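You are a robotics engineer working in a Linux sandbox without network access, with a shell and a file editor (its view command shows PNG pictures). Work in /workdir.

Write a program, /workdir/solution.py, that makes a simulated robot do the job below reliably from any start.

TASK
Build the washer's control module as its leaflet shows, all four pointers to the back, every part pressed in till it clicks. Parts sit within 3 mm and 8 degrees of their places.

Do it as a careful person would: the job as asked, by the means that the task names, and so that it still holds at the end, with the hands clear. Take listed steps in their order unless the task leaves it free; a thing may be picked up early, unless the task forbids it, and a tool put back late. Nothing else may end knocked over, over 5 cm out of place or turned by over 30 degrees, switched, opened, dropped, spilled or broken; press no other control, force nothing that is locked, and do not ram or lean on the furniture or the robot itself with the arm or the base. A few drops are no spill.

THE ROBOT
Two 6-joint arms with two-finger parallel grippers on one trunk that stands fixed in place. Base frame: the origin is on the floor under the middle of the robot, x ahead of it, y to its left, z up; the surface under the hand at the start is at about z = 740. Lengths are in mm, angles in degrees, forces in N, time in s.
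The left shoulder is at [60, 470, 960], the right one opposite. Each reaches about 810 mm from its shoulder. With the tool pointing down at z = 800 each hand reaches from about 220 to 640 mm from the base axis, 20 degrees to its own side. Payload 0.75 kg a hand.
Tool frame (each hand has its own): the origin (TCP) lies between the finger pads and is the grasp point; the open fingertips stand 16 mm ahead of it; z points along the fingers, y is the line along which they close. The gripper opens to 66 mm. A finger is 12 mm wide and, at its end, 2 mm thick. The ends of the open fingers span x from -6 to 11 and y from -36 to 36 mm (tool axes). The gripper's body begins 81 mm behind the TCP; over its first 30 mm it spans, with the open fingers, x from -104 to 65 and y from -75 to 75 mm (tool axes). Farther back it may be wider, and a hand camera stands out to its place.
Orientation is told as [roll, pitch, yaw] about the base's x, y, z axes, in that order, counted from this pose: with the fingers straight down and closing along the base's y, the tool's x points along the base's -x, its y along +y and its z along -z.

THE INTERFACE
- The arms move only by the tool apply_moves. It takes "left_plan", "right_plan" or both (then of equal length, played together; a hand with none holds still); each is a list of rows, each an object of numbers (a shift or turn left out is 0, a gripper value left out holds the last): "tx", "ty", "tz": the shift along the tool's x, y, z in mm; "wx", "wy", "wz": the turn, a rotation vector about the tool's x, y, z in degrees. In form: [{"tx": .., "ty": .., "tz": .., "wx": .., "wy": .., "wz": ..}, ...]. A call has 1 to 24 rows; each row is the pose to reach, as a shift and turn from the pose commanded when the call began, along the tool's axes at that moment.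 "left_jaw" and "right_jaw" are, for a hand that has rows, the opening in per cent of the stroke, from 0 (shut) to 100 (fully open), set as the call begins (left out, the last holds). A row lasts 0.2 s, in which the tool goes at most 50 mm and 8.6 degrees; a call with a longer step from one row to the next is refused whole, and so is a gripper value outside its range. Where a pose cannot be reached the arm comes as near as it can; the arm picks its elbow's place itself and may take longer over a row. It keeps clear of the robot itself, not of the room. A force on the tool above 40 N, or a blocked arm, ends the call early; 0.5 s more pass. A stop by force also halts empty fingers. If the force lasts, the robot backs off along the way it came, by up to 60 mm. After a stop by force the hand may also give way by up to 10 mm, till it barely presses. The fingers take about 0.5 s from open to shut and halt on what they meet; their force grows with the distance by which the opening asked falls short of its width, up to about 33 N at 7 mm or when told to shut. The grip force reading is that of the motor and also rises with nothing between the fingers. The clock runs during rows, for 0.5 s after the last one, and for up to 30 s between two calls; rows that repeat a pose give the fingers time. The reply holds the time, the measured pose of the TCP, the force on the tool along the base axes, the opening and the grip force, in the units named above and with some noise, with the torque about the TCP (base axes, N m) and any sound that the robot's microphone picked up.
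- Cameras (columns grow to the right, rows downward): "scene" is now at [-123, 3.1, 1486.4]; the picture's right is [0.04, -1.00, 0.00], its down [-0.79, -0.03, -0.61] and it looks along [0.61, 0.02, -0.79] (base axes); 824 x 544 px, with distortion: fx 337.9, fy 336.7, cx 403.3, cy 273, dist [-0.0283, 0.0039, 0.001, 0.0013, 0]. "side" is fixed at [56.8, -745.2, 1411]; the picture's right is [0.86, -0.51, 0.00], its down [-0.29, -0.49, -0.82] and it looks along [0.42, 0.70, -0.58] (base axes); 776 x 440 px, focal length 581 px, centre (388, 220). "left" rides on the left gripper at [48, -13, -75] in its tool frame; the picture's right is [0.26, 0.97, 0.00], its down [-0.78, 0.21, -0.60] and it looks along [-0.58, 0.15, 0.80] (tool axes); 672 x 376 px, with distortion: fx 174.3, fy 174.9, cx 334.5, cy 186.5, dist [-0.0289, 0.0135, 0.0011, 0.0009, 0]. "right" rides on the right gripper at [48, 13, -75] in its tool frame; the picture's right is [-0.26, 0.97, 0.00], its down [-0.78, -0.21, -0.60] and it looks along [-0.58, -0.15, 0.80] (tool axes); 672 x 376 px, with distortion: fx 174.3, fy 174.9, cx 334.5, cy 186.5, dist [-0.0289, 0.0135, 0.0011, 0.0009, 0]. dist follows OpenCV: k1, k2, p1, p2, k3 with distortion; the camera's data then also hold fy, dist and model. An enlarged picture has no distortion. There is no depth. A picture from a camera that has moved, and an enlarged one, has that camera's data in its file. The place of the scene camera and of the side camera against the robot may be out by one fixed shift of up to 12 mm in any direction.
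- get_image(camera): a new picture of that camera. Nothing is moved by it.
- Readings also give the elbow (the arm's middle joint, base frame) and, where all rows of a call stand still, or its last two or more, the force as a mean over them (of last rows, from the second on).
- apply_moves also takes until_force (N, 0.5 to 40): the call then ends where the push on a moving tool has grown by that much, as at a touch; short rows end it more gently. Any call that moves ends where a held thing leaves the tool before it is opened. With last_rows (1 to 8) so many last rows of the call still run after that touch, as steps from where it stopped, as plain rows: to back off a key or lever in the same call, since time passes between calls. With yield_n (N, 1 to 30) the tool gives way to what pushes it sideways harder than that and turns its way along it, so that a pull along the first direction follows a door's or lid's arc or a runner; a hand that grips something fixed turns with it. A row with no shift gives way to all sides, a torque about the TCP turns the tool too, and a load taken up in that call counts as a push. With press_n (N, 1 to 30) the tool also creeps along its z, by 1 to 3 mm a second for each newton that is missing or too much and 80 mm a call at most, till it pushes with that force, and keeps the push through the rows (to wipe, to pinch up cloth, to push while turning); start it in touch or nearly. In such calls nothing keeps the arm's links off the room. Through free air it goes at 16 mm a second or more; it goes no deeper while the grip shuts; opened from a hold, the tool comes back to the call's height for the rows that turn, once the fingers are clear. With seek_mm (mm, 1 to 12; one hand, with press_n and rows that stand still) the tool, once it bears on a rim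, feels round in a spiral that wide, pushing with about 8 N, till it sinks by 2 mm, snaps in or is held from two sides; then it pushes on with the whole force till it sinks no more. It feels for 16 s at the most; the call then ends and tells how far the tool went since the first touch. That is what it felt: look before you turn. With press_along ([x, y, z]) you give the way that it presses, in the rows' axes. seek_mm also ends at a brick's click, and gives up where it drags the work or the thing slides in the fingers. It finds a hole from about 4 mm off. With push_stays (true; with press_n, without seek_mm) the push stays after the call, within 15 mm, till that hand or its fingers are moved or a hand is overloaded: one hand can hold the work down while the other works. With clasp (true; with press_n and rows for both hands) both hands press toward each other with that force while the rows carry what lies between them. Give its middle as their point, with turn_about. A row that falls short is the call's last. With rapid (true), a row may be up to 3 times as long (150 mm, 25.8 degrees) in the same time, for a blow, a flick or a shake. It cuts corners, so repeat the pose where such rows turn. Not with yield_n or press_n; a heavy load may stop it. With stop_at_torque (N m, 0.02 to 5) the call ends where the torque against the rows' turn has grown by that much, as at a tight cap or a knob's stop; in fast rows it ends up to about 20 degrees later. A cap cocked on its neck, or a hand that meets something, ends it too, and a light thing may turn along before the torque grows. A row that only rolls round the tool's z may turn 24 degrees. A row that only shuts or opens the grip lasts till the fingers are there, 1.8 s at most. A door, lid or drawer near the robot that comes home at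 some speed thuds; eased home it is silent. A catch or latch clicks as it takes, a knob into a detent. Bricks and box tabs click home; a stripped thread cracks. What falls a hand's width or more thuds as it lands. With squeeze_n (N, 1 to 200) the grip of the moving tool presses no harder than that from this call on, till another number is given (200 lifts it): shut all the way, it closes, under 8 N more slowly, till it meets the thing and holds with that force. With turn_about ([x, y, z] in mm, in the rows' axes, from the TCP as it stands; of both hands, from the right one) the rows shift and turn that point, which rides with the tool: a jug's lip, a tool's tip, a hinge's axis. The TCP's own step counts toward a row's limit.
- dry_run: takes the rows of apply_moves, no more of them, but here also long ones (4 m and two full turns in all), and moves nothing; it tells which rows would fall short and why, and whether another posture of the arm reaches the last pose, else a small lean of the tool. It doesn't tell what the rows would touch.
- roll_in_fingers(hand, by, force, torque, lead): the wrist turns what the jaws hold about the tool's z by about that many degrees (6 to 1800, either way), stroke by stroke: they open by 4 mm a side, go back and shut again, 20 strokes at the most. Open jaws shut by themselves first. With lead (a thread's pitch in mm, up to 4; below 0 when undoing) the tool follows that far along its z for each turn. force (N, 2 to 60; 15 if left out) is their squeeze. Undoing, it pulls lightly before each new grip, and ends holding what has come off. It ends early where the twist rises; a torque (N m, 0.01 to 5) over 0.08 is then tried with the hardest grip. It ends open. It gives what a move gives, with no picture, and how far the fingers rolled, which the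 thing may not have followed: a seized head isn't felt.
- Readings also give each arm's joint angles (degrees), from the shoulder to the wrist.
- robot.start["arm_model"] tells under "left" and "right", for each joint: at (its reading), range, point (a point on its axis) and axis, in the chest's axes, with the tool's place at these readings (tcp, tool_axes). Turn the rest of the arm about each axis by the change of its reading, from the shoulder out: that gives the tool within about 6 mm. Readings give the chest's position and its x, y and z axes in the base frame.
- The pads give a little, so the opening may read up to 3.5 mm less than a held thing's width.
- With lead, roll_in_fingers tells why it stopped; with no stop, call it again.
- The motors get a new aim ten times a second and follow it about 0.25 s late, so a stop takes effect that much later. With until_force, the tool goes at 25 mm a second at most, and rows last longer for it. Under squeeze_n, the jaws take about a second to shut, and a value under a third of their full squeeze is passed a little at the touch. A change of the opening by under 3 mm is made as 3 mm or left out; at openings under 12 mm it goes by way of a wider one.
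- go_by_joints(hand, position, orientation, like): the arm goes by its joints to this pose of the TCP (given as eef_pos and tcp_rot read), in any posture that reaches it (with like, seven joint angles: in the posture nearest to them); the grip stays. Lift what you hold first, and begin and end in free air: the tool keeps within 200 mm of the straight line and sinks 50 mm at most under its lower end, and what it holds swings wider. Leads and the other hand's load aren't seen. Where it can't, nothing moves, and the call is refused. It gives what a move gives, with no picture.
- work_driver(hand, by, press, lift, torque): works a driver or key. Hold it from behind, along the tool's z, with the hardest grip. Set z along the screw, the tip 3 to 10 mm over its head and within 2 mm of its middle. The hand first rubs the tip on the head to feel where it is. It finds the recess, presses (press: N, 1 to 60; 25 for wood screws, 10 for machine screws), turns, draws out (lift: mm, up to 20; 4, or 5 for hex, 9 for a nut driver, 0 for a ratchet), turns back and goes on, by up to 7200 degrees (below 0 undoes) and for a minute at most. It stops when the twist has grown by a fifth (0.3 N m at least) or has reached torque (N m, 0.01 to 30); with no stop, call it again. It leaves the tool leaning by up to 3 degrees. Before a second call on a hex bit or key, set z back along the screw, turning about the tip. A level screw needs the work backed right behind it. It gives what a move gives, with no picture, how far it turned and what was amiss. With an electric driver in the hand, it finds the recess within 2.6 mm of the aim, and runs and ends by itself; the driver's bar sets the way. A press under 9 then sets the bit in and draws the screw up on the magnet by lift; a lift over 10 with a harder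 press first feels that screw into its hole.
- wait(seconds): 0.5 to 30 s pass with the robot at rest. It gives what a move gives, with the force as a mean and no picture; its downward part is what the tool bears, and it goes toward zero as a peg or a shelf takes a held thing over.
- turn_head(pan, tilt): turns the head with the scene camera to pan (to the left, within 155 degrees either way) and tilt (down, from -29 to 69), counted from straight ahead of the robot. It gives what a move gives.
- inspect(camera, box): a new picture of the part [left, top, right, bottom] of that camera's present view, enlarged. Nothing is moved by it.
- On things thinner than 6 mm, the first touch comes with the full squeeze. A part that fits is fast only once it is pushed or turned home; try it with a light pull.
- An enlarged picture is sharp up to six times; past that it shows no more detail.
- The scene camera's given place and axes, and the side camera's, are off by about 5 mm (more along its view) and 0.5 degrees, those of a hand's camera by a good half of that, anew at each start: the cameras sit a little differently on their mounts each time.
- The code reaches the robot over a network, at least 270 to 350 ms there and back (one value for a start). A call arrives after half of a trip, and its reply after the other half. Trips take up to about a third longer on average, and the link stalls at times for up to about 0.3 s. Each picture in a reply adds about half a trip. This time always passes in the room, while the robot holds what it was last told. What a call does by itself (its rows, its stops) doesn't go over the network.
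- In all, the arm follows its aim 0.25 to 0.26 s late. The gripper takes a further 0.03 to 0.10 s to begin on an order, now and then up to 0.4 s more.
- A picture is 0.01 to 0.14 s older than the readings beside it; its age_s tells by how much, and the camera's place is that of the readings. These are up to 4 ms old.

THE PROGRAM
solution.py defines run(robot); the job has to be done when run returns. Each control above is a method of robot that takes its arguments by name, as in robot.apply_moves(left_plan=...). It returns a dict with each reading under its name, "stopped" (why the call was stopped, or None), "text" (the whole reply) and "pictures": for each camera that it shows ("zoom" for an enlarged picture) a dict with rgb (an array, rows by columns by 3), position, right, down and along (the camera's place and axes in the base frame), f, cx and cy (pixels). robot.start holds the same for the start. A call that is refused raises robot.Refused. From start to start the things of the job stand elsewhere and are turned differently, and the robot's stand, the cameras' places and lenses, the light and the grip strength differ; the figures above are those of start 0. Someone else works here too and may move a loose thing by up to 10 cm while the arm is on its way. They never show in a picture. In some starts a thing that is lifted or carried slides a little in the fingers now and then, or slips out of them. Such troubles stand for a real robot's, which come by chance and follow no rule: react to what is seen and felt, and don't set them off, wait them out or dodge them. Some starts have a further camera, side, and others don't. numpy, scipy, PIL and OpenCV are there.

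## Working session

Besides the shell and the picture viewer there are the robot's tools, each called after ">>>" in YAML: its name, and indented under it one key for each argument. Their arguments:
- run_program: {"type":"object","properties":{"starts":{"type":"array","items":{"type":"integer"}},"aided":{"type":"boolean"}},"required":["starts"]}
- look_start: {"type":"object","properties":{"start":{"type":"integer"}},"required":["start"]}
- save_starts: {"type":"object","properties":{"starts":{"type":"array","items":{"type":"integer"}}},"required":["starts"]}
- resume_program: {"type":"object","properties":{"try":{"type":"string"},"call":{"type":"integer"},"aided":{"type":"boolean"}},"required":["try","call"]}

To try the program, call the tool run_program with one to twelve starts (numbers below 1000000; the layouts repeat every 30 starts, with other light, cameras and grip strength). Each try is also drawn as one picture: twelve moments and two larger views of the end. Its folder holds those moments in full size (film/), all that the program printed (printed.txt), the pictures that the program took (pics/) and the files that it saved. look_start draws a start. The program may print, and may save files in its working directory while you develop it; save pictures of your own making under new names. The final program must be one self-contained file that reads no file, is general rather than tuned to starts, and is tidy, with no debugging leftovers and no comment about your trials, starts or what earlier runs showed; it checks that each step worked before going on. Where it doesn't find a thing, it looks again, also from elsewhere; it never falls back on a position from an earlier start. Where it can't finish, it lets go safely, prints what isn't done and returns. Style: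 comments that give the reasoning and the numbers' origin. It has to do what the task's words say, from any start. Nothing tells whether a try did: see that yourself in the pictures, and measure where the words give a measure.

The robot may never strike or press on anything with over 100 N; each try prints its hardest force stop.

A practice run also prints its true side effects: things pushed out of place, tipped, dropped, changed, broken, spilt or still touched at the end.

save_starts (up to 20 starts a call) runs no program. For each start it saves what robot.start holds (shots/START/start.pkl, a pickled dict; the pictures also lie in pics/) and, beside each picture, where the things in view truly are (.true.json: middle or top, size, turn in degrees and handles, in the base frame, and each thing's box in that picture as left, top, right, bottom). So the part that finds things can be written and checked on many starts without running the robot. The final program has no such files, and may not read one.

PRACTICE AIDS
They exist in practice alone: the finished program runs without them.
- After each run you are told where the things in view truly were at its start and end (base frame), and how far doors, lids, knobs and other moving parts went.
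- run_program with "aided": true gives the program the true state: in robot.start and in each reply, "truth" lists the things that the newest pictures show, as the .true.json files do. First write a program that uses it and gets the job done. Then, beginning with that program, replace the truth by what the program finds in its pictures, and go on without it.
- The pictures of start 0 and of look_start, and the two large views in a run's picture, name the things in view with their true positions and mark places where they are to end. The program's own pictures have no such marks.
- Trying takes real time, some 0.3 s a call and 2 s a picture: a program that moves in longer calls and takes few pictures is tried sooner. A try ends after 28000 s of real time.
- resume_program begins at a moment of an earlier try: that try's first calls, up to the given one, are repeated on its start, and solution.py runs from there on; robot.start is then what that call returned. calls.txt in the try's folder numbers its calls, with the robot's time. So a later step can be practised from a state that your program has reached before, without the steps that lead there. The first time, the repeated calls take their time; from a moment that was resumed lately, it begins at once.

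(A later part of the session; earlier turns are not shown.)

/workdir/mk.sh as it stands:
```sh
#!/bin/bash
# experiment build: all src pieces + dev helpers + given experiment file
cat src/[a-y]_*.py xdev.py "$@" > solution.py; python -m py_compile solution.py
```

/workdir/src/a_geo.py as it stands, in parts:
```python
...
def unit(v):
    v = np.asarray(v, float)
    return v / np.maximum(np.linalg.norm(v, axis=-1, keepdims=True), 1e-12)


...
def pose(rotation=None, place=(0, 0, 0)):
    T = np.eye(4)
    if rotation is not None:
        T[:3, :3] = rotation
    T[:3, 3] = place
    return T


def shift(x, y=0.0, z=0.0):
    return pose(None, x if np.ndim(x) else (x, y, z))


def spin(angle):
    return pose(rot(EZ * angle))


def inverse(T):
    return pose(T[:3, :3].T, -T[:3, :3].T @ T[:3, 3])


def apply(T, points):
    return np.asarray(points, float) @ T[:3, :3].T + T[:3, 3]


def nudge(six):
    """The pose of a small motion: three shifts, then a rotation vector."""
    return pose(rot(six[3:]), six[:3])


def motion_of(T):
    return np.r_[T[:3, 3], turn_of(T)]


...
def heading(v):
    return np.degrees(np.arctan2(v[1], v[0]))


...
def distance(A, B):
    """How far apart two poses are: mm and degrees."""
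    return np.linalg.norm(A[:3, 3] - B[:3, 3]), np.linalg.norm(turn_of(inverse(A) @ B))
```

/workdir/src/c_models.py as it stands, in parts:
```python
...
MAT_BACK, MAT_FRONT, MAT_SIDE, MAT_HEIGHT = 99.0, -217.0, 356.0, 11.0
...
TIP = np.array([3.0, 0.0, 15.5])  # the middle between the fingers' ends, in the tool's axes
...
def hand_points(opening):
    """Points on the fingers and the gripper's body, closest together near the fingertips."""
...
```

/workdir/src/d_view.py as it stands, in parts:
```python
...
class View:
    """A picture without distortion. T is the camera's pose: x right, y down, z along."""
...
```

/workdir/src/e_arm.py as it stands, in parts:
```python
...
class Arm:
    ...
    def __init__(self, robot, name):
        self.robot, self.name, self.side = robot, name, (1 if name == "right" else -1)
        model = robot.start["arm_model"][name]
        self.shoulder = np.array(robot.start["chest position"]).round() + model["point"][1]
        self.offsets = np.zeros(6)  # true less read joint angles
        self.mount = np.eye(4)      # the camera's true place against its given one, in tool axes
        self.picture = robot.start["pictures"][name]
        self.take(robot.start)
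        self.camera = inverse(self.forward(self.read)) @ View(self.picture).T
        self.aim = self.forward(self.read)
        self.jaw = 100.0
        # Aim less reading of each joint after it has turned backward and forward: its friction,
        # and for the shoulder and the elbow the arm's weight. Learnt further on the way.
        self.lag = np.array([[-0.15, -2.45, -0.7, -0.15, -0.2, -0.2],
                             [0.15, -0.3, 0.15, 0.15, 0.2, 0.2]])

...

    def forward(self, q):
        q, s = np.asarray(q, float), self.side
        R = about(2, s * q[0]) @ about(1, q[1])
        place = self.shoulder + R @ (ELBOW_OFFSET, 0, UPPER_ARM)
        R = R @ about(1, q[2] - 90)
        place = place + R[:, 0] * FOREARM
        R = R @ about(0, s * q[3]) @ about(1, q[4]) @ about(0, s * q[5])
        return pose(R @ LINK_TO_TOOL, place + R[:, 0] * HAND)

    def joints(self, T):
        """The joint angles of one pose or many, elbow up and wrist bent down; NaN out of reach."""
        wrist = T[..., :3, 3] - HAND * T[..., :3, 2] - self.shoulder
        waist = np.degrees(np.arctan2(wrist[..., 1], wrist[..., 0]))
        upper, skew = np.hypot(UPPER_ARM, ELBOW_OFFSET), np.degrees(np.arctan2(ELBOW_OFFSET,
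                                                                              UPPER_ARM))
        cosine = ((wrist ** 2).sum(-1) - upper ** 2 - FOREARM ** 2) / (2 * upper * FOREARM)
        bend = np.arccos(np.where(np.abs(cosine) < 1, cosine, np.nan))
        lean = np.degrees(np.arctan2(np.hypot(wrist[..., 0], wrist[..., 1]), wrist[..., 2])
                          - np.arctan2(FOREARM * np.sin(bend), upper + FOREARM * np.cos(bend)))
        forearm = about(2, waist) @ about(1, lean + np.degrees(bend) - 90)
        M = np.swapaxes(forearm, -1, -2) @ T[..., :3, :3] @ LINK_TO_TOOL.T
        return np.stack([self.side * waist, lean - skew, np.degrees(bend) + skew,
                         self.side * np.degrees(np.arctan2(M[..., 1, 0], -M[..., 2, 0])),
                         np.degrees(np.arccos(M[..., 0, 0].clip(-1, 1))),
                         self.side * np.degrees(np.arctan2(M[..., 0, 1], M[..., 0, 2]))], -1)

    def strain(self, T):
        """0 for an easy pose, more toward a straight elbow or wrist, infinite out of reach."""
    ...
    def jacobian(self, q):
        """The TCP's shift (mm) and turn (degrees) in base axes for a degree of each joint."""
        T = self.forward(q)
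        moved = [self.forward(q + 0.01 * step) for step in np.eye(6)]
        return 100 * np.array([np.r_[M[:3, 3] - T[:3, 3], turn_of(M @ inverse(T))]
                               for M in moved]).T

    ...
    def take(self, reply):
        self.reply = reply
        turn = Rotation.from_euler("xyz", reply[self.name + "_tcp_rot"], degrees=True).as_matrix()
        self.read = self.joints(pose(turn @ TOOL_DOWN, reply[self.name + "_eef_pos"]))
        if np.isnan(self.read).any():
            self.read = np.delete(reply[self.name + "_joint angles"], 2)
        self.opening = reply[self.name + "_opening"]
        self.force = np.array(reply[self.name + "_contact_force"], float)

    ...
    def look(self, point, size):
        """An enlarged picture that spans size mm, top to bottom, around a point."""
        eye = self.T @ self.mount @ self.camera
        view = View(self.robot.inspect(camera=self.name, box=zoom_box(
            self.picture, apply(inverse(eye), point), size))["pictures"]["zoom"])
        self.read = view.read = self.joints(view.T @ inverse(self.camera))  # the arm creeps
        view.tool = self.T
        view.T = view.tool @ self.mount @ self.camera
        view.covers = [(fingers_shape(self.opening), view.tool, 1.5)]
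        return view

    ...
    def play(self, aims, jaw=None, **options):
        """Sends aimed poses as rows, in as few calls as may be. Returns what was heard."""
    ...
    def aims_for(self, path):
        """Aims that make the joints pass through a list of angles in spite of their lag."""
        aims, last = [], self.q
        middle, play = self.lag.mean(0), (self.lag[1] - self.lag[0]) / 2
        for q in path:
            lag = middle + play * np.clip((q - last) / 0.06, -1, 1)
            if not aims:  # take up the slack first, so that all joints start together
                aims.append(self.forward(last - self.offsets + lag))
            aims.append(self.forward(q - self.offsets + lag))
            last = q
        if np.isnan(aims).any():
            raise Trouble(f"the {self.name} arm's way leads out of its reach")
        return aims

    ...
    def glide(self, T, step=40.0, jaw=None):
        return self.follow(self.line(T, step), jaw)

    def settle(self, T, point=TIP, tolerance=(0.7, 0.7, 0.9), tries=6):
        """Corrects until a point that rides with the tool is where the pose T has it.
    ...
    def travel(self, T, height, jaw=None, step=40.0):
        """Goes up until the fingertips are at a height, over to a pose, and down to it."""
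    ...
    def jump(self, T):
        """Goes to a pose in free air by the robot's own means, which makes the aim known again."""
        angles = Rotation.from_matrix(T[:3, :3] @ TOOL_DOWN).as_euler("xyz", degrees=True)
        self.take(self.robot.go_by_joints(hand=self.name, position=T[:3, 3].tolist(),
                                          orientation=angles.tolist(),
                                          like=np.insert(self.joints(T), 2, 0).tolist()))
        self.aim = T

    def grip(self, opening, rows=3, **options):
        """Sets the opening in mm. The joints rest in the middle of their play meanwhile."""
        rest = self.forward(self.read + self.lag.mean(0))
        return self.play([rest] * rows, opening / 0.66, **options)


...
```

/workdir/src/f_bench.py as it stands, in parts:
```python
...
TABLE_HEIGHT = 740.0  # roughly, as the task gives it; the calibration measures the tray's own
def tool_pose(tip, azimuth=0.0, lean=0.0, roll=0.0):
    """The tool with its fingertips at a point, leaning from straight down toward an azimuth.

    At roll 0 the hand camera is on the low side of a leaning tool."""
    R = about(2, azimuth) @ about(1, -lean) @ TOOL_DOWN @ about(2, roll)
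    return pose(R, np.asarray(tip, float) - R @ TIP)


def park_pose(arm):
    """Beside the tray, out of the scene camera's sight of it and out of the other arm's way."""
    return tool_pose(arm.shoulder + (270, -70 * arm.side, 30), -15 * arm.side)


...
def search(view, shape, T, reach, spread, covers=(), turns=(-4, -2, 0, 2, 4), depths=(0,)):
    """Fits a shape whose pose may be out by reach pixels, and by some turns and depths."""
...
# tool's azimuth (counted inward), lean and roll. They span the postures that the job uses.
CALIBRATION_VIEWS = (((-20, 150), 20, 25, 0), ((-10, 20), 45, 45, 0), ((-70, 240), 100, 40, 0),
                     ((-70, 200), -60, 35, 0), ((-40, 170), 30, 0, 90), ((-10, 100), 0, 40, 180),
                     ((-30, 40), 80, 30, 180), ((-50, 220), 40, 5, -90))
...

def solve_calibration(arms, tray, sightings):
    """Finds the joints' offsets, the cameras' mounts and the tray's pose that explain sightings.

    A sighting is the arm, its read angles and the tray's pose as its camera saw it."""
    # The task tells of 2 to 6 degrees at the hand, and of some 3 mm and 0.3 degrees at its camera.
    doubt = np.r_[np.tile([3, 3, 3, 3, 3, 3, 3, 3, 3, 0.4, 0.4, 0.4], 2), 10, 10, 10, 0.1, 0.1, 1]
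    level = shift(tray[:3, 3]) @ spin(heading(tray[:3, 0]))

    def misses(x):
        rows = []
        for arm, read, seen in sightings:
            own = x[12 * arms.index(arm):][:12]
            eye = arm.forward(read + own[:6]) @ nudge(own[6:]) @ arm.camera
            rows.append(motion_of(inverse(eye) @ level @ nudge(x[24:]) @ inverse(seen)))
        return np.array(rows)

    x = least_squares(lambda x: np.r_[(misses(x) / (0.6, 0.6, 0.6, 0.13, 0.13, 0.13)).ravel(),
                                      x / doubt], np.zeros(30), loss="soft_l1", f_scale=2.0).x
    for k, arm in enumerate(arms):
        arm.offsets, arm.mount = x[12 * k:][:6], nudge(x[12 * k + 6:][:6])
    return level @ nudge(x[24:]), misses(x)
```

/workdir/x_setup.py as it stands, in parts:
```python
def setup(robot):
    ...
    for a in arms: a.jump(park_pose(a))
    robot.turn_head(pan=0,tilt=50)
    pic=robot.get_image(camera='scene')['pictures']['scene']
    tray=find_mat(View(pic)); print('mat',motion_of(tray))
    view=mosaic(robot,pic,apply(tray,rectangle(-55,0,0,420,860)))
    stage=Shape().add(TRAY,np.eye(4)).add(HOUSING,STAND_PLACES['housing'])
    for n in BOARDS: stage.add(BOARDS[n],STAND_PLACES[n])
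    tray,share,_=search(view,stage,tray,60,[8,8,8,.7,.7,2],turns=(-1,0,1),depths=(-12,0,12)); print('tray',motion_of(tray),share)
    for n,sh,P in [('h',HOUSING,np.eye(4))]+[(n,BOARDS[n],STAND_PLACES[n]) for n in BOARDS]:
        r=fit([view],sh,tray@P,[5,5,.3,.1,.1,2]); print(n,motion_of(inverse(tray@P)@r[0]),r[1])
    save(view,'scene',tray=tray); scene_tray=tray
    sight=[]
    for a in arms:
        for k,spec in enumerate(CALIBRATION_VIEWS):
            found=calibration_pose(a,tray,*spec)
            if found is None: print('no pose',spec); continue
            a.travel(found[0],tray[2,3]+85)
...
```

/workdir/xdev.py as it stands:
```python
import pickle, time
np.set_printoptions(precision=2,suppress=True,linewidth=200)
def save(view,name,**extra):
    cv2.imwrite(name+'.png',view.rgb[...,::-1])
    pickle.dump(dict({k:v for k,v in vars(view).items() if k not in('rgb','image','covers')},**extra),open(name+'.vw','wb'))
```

```bash
cd /workdir; python - <<'EOF'
s=open('src/e_arm.py').read()
s=s.replace('''        self.mount = np.eye(4)      # the camera''','''        self.base = np.eye(4)       # the arm's true stand against its given one
        self.mount = np.eye(4)      # the camera''')
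s=s.replace('''    def forward(self, q):
        q, s''','''    def forward(self, q):
        return self.base @ self.given_pose(q)

    def joints(self, T):
        return self.given_joints(inverse(self.base) @ T)

    def given_pose(self, q):
        """The tool's pose as the robot reckons it."""
        q, s''')
s=s.replace('''    def joints(self, T):
        """The joint angles of one''','''    def given_joints(self, T):
        """The joint angles of one''')
s=s.replace('self.forward(self.read','self.given_pose(self.read')
s=s.replace('self.read = self.joints(pose(turn','self.read = self.given_joints(pose(turn')
s=s.replace('view.read = self.joints(','view.read = self.given_joints(')
s=s.replace('self.forward(last - self.offsets','self.given_pose(last - self.offsets').replace('self.forward(q - self.offsets','self.given_pose(q - self.offsets')
s=s.replace('like=np.insert(self.joints(T), 2, 0)','like=np.insert(self.given_joints(T), 2, 0)')
open('src/e_arm.py','w').write(s)
s=open('src/f_bench.py').read()
a=s.index('def solve_calibration')
s=s[:a]+'''def solve_calibration(arm, sightings):
    """Finds the joints' offsets, the camera's mount and the stand that explain the sightings.

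    A sighting is the read joint angles and the camera's pose as the picture gave it. Returns by
    how much each is missed, in mm and degrees."""
    # The task tells of 2 to 6 degrees at the hand, of some 3 mm and 0.3 degrees at its camera, and
    # of up to 12 mm for the scene camera, by which the tray was placed.
    doubt = np.array([3, 3, 3, 3, 3, 3, 3, 3, 3, 0.4, 0.4, 0.4, 12, 12, 12, 0.3, 0.3])

    def misses(x):
        arm.offsets, arm.mount = x[:6], nudge(x[6:12])
        arm.base = shift(arm.shoulder) @ nudge(np.r_[x[12:], 0]) @ shift(-arm.shoulder)
        return np.array([motion_of(inverse(arm.forward(read + x[:6]) @ arm.mount @ arm.camera)
                                   @ eye) for read, eye in sightings])

    return misses(least_squares(
        lambda x: np.r_[(misses(x) / (0.4, 0.4, 0.4, 0.1, 0.1, 0.1)).ravel(), x / doubt],
        np.zeros(17), x_scale=doubt, loss="soft_l1", f_scale=2.0).x)


'''
a=s.index('CALIBRATION_VIEWS ='); b=s.index('def solve_calibration')
s=s[:a]+'''CALIBRATION_VIEWS = (((-20, 170), 20, 20, 0), ((-40, 170), 30, 0, 90), ((-70, 230), -60, 35, 0),
                     ((-70, 240), 110, 40, 0), ((-50, 90), 45, 40, 0), ((-10, 100), 0, 42, 180),
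                     ((-30, 50), 80, 30, 180), ((-50, 220), 40, 5, -90))


def calibration_pose(arm, tray, height, target, azimuth, lean, roll):
    """A reachable pose whose camera looks past the fingers at the target, or as near as may be."""
    point = apply(tray, (target[0], -arm.side * target[1], 0))
    R = tool_pose((0, 0, 0), arm.side * azimuth, lean, arm.side * roll)[:3, :3]
    for pull in np.arange(0, 300, 15.0):
        aim = point + pull * unit((arm.shoulder + (330, 150 * arm.side, 0) - point) * (1, 1, 0))
        for gap in np.arange(150, 400, 10.0):
            T = pose(R, aim - R @ (arm.camera[:3, 3] + gap * unit((-0.2, 0, 1))))
            if apply(T, hand_points(66))[:, 2].min() > height:
                break
        if arm.strain(T) < 3:
            return T, aim
    return None


'''+s[b:]
open('src/f_bench.py','w').write(s)
s=open('x_setup.py').read()
a=s.index('    for n,sh,P in')
s=s[:a]+'''    level=shift(*tray[:2,3],TABLE_HEIGHT+MAT_HEIGHT)@spin(heading(tray[:3,0])); view.T=level@inverse(tray)@view.T; tray=level
    save(view,'scene',tray=tray)
    for a in arms:
        sight=[]
        for k,spec in enumerate(CALIBRATION_VIEWS):
            height=tray[2,3]+(90 if len(sight)<3 else 60)
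            found=calibration_pose(a,tray,height,*spec)
            if found is None: print('no pose',spec); continue
            a.travel(found[0],height+10)
            v=a.look(found[1],200)
            T,share,cov=search(v,stage,tray,120 if len(sight)<3 else 40,[10,10,10,3,3,3],v.covers,turns=(-3,0,3),depths=(-12,0,12) if len(sight)<3 else (0,))
            save(v,f'cal_{a.name}{k}',opening=a.opening,seen=inverse(v.T)@T,share=share,camera=a.camera,side=a.name)
            if share>0.6:
                sight.append((v.read,tray@inverse(T)@v.T)); miss=solve_calibration(a,sight)
            print('%.2f'%share,end=' ')
        print(a.name,'rms',np.sqrt((miss**2).mean(0)),a.offsets,motion_of(a.mount),apply(a.base,a.shoulder)-a.shoulder)
        a.travel(park_pose(a),tray[2,3]+85)
    return arms,tray,view
'''
open('x_setup.py','w').write(s)
EOF
cat > exp.py <<'EOF'
def run(robot):
    arms,tray,view=setup(robot)
    a=arms[0]; rng=np.random.default_rng(0); L=[]
    for i in range(3):
        a.travel(tool_pose((400,200,850-20*i),30*i,10*i,40*i),850); p=a.T[:3,3]
        for k in range(3):
            a.take(robot.wait(seconds=.5)); print(a.T[:3,3]-p,end=' ')
        r=robot.inspect(camera='left',box=[200,50,400,162]); print(motion_of(inverse(a.given_pose(a.read))@View(r['pictures']['zoom']).T)-motion_of(a.camera))
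    calls=[0]; orig=a.take
    def take(r): calls[0]+=1; orig(r)
    a.take=take
    for i in range(14):
        T=tool_pose(np.array([430,150,830])+rng.normal(size=3)*[30,30,5],rng.uniform(-20,60),rng.choice([0,20,42]),rng.choice([0,180]) if i%2 else 90)
        if a.strain(T)>2: continue
        a.travel(T,850); e0=apply(a.T,TIP)-apply(T,TIP); calls[0]=0; ok=a.settle(T); n=calls[0]; e1=apply(a.T,TIP)-apply(T,TIP)
        T2=shift(0,0,-5)@T; a.glide(T2); e2=apply(a.T,TIP)-apply(T2,TIP); a.grip(30); e3=apply(a.T,TIP)-apply(T2,TIP)
        print(e0,ok,n,e1,'down',e2,'grip',e3,'%.2f'%distance(T2,a.T)[1])
    C=np.array([.3,.2,.2,.5,.25,.5])
    spot=apply(tray,(-170,110,0))
    for az,lean,roll in((0,0,0),(0,42,180),(-90,35,180)):
        T=tool_pose(spot+(0,0,6),az,lean,roll); print('strain',a.strain(T),a.joints(T)); a.travel(T,850,jaw=0); a.settle(T)
        for k in range(5):
            a.glide(shift(0,0,-1.5*(k+1))@T); print('  z',apply(a.T,TIP)-spot,a.force)
        q0=a.q; J=a.jacobian(q0); p0=apply(a.T,TIP)
        for F in(5,10,15,20,25,30,15,0):
            tau=J[:3].T@np.array([0,0,-F])*180/np.pi/1000
            aim=q0-a.offsets+C*tau+np.where(tau>0,a.lag[1],a.lag[0])
            try: a.play([a.given_pose(aim)]*4)
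            except Trouble as e: print(e); break
            print(F,'tau',tau,'e',aim-a.read,'dp',apply(a.T,TIP)-p0,a.force,a.reply['left_moment']); L.append((F,aim,a.read,J,a.force))
        v=a.look(p0,60); save(v,f'press{az}{lean}',opening=0)
        a.glide(shift(0,0,50)@T)
    pickle.dump(L,open('log.pkl','wb'))
EOF
./mk.sh x_setup.py exp.py
```

```text
(no output)
```

>>> run_program:
  starts: [0]

```text
start 0: the program ran to its end; ended at 439 s after 206 calls; force stops 0; side effects: none; picture: runs/010_start0/film.png
truly, at the start (base frame, mm): nylon clip middle [368.0, -73.0, 758.0], turned 99.0 degrees; nylon clip middle [350.0, -167.0, 758.0], turned -19.0 degrees; main circuit board middle [556.0, 200.0, 773.0], turned -90.0 degrees; knob circuit board middle [556.0, -260.0, 772.0], turned -90.0 degrees; black relay middle [639.0, 232.0, 750.0], turned -58.0 degrees; blue relay middle [504.0, 265.0, 759.0], turned 170.0 degrees; blue relay middle [490.0, 90.0, 759.0], turned -159.0 degrees; black relay middle [435.0, 116.0, 759.0], turned -97.0 degrees; jumper plug middle [340.0, 236.0, 757.0], turned -84.0 degrees; plug-in fuse middle [372.0, 289.0, 756.0], turned -90.0 degrees; cycle dial middle [429.0, -364.0, 760.0], turned -112.0 degrees; option knob middle [375.0, -219.0, 760.0], turned -175.0 degrees; option knob middle [387.0, -32.0, 760.0], turned -58.0 degrees; option knob middle [352.0, -261.0, 760.0], turned 57.0 degrees; display module middle [335.0, 53.0, 761.0], turned -4.0 degrees; green key middle [634.0, -160.0, 748.0], turned -82.0 degrees
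truly, at the end (base frame, mm): nylon clip middle [368.0, -73.0, 758.0], turned 99.0 degrees; nylon clip middle [350.0, -167.0, 758.0], turned -19.0 degrees; main circuit board middle [556.0, 200.0, 773.0], turned -90.0 degrees; knob circuit board middle [556.0, -260.0, 772.0], turned -90.0 degrees; black relay middle [639.0, 232.0, 750.0], turned -58.0 degrees; blue relay middle [504.0, 265.0, 759.0], turned 170.0 degrees; blue relay middle [490.0, 90.0, 759.0], turned -159.0 degrees; black relay middle [435.0, 116.0, 759.0], turned -97.0 degrees; jumper plug middle [340.0, 236.0, 757.0], turned -84.0 degrees; plug-in fuse middle [372.0, 289.0, 756.0], turned -90.0 degrees; cycle dial middle [429.0, -364.0, 760.0], turned -112.0 degrees; option knob middle [375.0, -219.0, 760.0], turned -175.0 degrees; option knob middle [387.0, -32.0, 760.0], turned -58.0 degrees; option knob middle [352.0, -261.0, 760.0], turned 57.0 degrees; display module middle [335.0, 53.0, 761.0], turned -4.0 degrees; green key middle [634.0, -160.0, 748.0], turned -82.0 degrees
0, -0.09]
10 tau [ 0.01  4.54  2.58  0.87 -0.53  0.  ] e [ 0.07  6.46  0.6  -7.72 -5.66 11.2 ] dp [-9.16 13.69 32.  ] [ 1.  -4.5 -2.7] [-0.1, 0.0, -0.07]
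15 tau [ 0.02  6.82  3.87  1.31 -0.8   0.  ] e [ 0.06  6.91  0.44 -7.57 -5.66 11.09] dp [-10.34  15.84  29.92] [ 1.8 -4.3 -0.9] [0.13, 0.0, 0.06]
20 tau [ 0.03  9.09  5.15  1.75 -1.07  0.  ] e [ 0.07  7.38  0.42 -7.38 -5.73 10.81] dp [-10.92  17.6   28.68] [ 1.1 -3.5 -0.3] [0.05, 0.02, 0.07]
25 tau [ 0.03 11.36  6.44  2.19 -1.34  0.  ] e [ 0.07  7.84  0.42 -7.42 -5.69 10.92] dp [-12.13  18.95  26.97] [ 1.  -2.6  0.7] [0.02, -0.06, -0.03]
30 tau [ 0.04 13.63  7.73  2.62 -1.6   0.  ] e [ 0.07  8.3   0.27 -7.43 -5.75 10.94] dp [-13.51  21.55  24.77] [ 1.1 -1.2  0.8] [0.01, -0.02, -0.01]
15 tau [ 0.02  6.82  3.87  1.31 -0.8   0.  ] e [ 0.06  7.   -0.34 -7.61 -5.52 11.13] dp [-12.1  19.9  26.8] [-0.4  2.3 -1.7] [-0.05, 0.1, -0.05]
0 tau [0. 0. 0. 0. 0. 0.] e [-0.18  5.    1.53 -8.37 -6.01 11.86] dp [-0.83 -2.47 62.24] [-0.7  1.2 -3.3] [-0.11, 0.03, -0.09]
strain 0.03275600921535025 [ 42.01  31.93 112.05  68.33  27.47  71.93]
  z [ 2.77  3.79 64.04] [ 1.9 -0.5  2.8]
  z [ 4.71  2.92 62.24] [1.6 0.3 2. ]
  z [-3.07  7.81 55.92] [ 1.4 -1.2  1.7]
  z [ 1.01  5.35 55.5 ] [-3.2  2.1  1.8]
  z [ 4.85  3.17 56.07] [ 1.1 -0.5  2.3]
5 tau [ 0.01  2.32  1.43 -0.28  0.    0.  ] e [  0.19   5.67   1.26  12.75  -7.61 -14.3 ] dp [-13.97  16.53  24.96] [-0.2  0.4 -3.5] [-0.05, -0.11, 0.06]
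10 tau [ 0.01  4.64  2.85 -0.56  0.01  0.  ] e [  0.19   6.18   1.6   12.68  -7.73 -14.31] dp [-14.07  16.45  25.44] [ 0.8 -1.2 -3.1] [-0.03, -0.1, 0.09]
15 tau [ 0.02  6.96  4.28 -0.85  0.01  0.  ] e [  0.19   6.66   1.7   12.4   -7.65 -14.05] dp [-14.81  16.86  24.85] [ 1.7 -2.6 -1.1] [-0.02, -0.07, 0.06]
20 tau [ 0.03  9.28  5.7  -1.13  0.02  0.  ] e [  0.18   7.13   1.42  12.33  -7.51 -13.91] dp [-17.14  19.38  21.93] [ 1.9 -2.1  0.1] [0.04, -0.01, -0.03]
25 tau [ 0.03 11.6   7.13 -1.41  0.02  0.  ] e [  0.18   7.64   1.13  12.23  -7.6  -13.76] dp [-20.22  22.05  19.4 ] [ 3.  -2.2  0.5] [0.05, 0.07, -0.07]
30 tau [ 0.04 13.92  8.56 -1.69  0.03  0.  ] e [  0.18   8.13   1.03  12.52  -7.58 -13.92] dp [-21.89  24.62  17.16] [ 1.8 -2.4  1.1] [0.0, 0.13, -0.03]
15 tau [ 0.02  6.96  4.28 -0.85  0.01  0.  ] e [  0.2    6.71   0.69  12.44  -7.58 -14.09] dp [-19.39  21.4   20.11] [-1.4  1.6 -2.1] [0.01, 0.06, -0.06]
0 tau [0. 0. 0. 0. 0. 0.] e [  0.07   4.97   2.3   13.54  -8.14 -14.97] dp [ 6.07  4.08 60.44] [ 0.6 -0.2 -2.6] [0.0, 0.13, -0.05]
```

```bash
cd /workdir; head -c 4500 runs/010_start0/printed.txt
```

```text
mat [515. -40. 751.   0.   0.   0.]
tray [519.52 -40.3  740.97  -0.33   0.22   0.03] 0.937038169909384
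0.90 0.96 0.90 0.92 0.89 0.89 0.92 0.91 left rms [1.11 1.29 0.38 0.49 0.11 0.47] [ 0.93 -0.88  0.66 -3.13  0.63 -0.53] [ 0.62  3.73 -3.04 -0.07  0.15  0.01] [  2.91 -16.27  -8.61]
0.90 0.95 0.89 0.88 0.91 0.92 0.92 0.94 right rms [0.31 0.41 0.3  0.1  0.07 0.08] [ 1.03  0.22 -0.03 -2.71  2.41  2.12] [-2.76 -0.27  4.13  0.11  0.17  0.04] [  7.02 -11.    -0.54]
[ 0.31 -0.9   0.11] [ 0.59 -1.22  0.2 ] [ 0.5  -1.61  0.4 ] [-0.55 -0.05 -0.07 -0.04  0.03 -0.02]
[-0.28  0.21 -0.49] [-0.38  0.1  -0.79] [-0.78  0.31 -1.2 ] [ 0.    0.44 -0.02 -0.11  0.03 -0.03]
[-0.29  0.31 -0.41] [-0.38  0.4  -0.49] [-0.57  0.51 -0.9 ] [ 0.17  0.36  0.31 -0.05 -0.07  0.04]
[-0.23  0.39  0.33] True 0 [-0.23  0.39  0.33] down [-0.4  -0.51 -0.69] grip [-0.75 -0.08 -0.9 ] 0.45
[ 0.22  0.38 -0.6 ] True 0 [ 0.22  0.38 -0.6 ] down [0.04 0.06 0.39] grip [-0.37  0.41  0.15] 0.30
[-0.95 -0.38  0.21] True 5 [ 0.2  -0.46  0.01] down [ 0.14 -1.    1.43] grip [-0.48 -0.59  0.74] 0.21
[-0.44 -0.53  0.33] True 1 [ 0.37 -0.11 -0.48] down [-0.55  0.85 -1.12] grip [-0.88  1.18 -1.12] 0.48
[ 0.12 -0.45  0.03] True 0 [ 0.12 -0.45  0.03] down [-0.03  0.08 -0.74] grip [-0.44  0.22 -0.92] 0.11
[-0.78 -0.77 -0.43] True 2 [-0.04  0.14  0.25] down [ 0.94 -0.35 -0.41] grip [ 0.3  -0.2  -0.61] 0.37
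[-0.37 -1.04  0.33] True 1 [-0.   -0.54 -0.13] down [-1.16  0.05 -1.22] grip [-1.54  0.51 -1.53] 0.47
[-0.1  -0.38  0.47] True 0 [-0.1  -0.38  0.47] down [-0.17  0.22 -0.74] grip [ 0.12 -0.18 -0.54] 0.12
[-1.19 -1.35  1.2 ] True 1 [-0.52 -0.08 -0.25] down [0.24 0.03 0.34] grip [0.13 0.19 0.33] 0.14
[-0.66 -1.83 -0.2 ] True 6 [-0.26 -0.19  0.71] down [ 0.15 -0.46  0.63] grip [-0.5   0.03  0.08] 0.59
[-0.84 -1.   -0.21] True 2 [-0.02  0.43 -0.24] down [-0.61 -0.04 -0.35] grip [-1.44  0.02 -0.86] 0.37
[ 0.81 -1.08  0.69] True 5 [-0.23  0.06 -0.21] down [-0.31 -1.25  0.98] grip [-1.15 -0.64  0.2 ] 0.27
[ 0.01  0.4  -0.86] True 1 [-0.12  0.15  0.32] down [-0.58 -0.73 -0.82] grip [-0.67 -0.32 -0.91] 0.60
[ 0.02 -2.06 -0.77] False 6 [ 0.81 -0.7   0.61] down [-0.68 -0.87 -0.95] grip [-0.35 -0.67 -1.33] 0.17
strain 0.0 [52.98 39.27 85.97  0.21 54.72 52.86]
  z [-0.73  0.2   4.09] [-2.7  2.5  2. ]
  z [-0.21 -0.5   2.79] [0.4 0.1 2.7]
  z [-0.1  -0.09  1.21] [-1.6  1.5  2.2]
  z [-0.11 -0.31 -0.28] [-1.6  1.8  2.2]
  z [ 0.61  0.28 -2.14] [ 1.  -0.8  7. ]
5 tau [0.01 2.41 1.21 0.   0.   0.  ] e [ 0.17  0.29  0.35  0.21  0.23 -0.26] dp [0. 0. 0.] [ 2.8 -0.9  9.5] [-0.04, 0.01, 0.06]
10 tau [0.01 4.81 2.42 0.01 0.   0.  ] e [ 0.17  0.77  0.61  0.21  0.21 -0.06] dp [-0.    0.01  0.  ] [ 3.4 -3.  13.1] [0.1, 0.05, -0.01]
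15 tau [0.02 7.22 3.63 0.01 0.   0.  ] e [ 0.21  1.27  0.77  0.14  0.35 -0.08] dp [ 0.08 -0.02 -0.11] [ 5.1 -4.5 20.2] [0.14, 0.16, -0.06]
20 tau [0.03 9.62 4.84 0.01 0.   0.  ] e [ 0.21  1.78  0.96  0.14  0.38 -0.18] dp [-0.02  0.07 -0.11] [ 4.1 -3.3 22.4] [-0.08, 0.07, -0.06]
25 tau [ 0.04 12.03  6.05  0.02  0.    0.  ] e [ 0.21  2.27  1.18  0.14  0.4  -0.28] dp [-0.02  0.16 -0.11] [ 5.2 -4.3 24.5] [-0.1, 0.0, 0.0]
30 tau [ 0.04 14.43  7.26  0.02  0.    0.  ] e [ 0.22  2.74  1.42  0.14  0.41 -0.28] dp [-0.03  0.16 -0.21] [ 4.5 -3.2 27.8] [-0.09, -0.02, 0.01]
15 tau [0.02 7.22 3.63 0.01 0.   0.  ] e [ 0.2   1.32  0.68  0.14  0.4  -0.19] dp [-0.12  0.17 -0.12] [ 2.9 -2.9 15.8] [-0.19, -0.03, 0.03]
0 tau [0. 0. 0. 0. 0. 0.] e [-0.15 -2.29 -0.81 -0.15 -0.16 -0.28] dp [ 0.21 -0.14  0.49] [-1.2  0.1 -3.2] [-0.03, -0.02, 0.03]
strain 0.0 [ 69.97  37.   105.93 -67.08  42.88 -56.05]
  z [-1.74  1.25 59.19] [-0.4  0.9  2. ]
  z [-1.25  0.81 58.83] [-0.6  1.2  2.5]
  z [-1.02 -0.61 59.6 ] [ 0.3 -0.9  2.7]
  z [-0.36  0.21 59.58] [ 0.6 -0.3  2.4]
  z [-1.22 -0.27 62.29] [-0.3 -1.7  1.7]
5 tau [ 0.01  2.27  1.29  0.44 -0.27  0.  ] e [ 0.09  5.94  0.38 -7.48 -5.44 10.9 ] dp [-8.06 12.78 32.39] [ 0.9 -2.1 -4. ] [-0.12, 0.0, -0.09]
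10 tau [ 0.01  4.54  2.58  0.87 -0.53  0.  ] e [ 0.07  6.46  0.6  -7.72 -5.66 11.2 ] dp [-9.16 13.69 32.  ] [ 1.  -4.5 -2.7] [-0.1, 0.0, -0.07]
15 tau [ 0.02  6.82  3.87  1.31 -0.8   0.  ] e [ 0.06  6.91  0.44 -7.57 -5.66 11.09] dp [-10.34  15.84  29.92] [ 1.8 -4.3 -0.9] [0.13, 0.0, 0.06]
20 tau [ 0.03  9.09  5.15  1.75 -1.07  0.  ] e [ 0.07  7.38  0.42 -7.38 -5.73 10.81] dp [-10.92  17.6   28.68] [ 1.1 -3.5 -0.3] [0.05, 0.02, 0.07]
25 tau [ 0.03 11.36  6.44  2.19 -1.34  0.  ] e [ 0.07  7.84  0.42 -7.42 -5.69 10.92] dp [-12.13  18.95  26.97] [ 1.  -2.6  0.7] [
```

```bash
cd /workdir && ls && cat mk.sh && wc -l src/*.py *.py
```

```text
__pycache__
all.txt
ba.py
ba2.py
cal.py
cal2.py
cal3.py
core.py
dev.py
exp.py
fr.py
grip.py
jid.py
jid2.py
jid3.py
lst.py
meas.py
mk.sh
mont.py
nest.py
nest2.py
pics
runs
shots
solution.py
src
start0
tmp
v.py
x_setup.py
xdev.py
#!/bin/bash
# experiment build: all src pieces + dev helpers + given experiment file
cat src/[a-y]_*.py xdev.py "$@" > solution.py; python -m py_compile solution.py
    81 src/a_geo.py
    97 src/b_shape.py
   193 src/c_models.py
   215 src/d_view.py
   261 src/e_arm.py
   145 src/f_bench.py
    87 ba.py
    41 ba2.py
    38 cal.py
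    19 cal2.py
    22 cal3.py
    14 core.py
    94 dev.py
    33 exp.py
    11 fr.py
    28 grip.py
    38 jid.py
    12 jid2.py
    21 jid3.py
    10 lst.py
    19 meas.py
    16 mont.py
    18 nest.py
    20 nest2.py
  1058 solution.py
    15 v.py
    28 x_setup.py
     5 xdev.py
  2639 total
```

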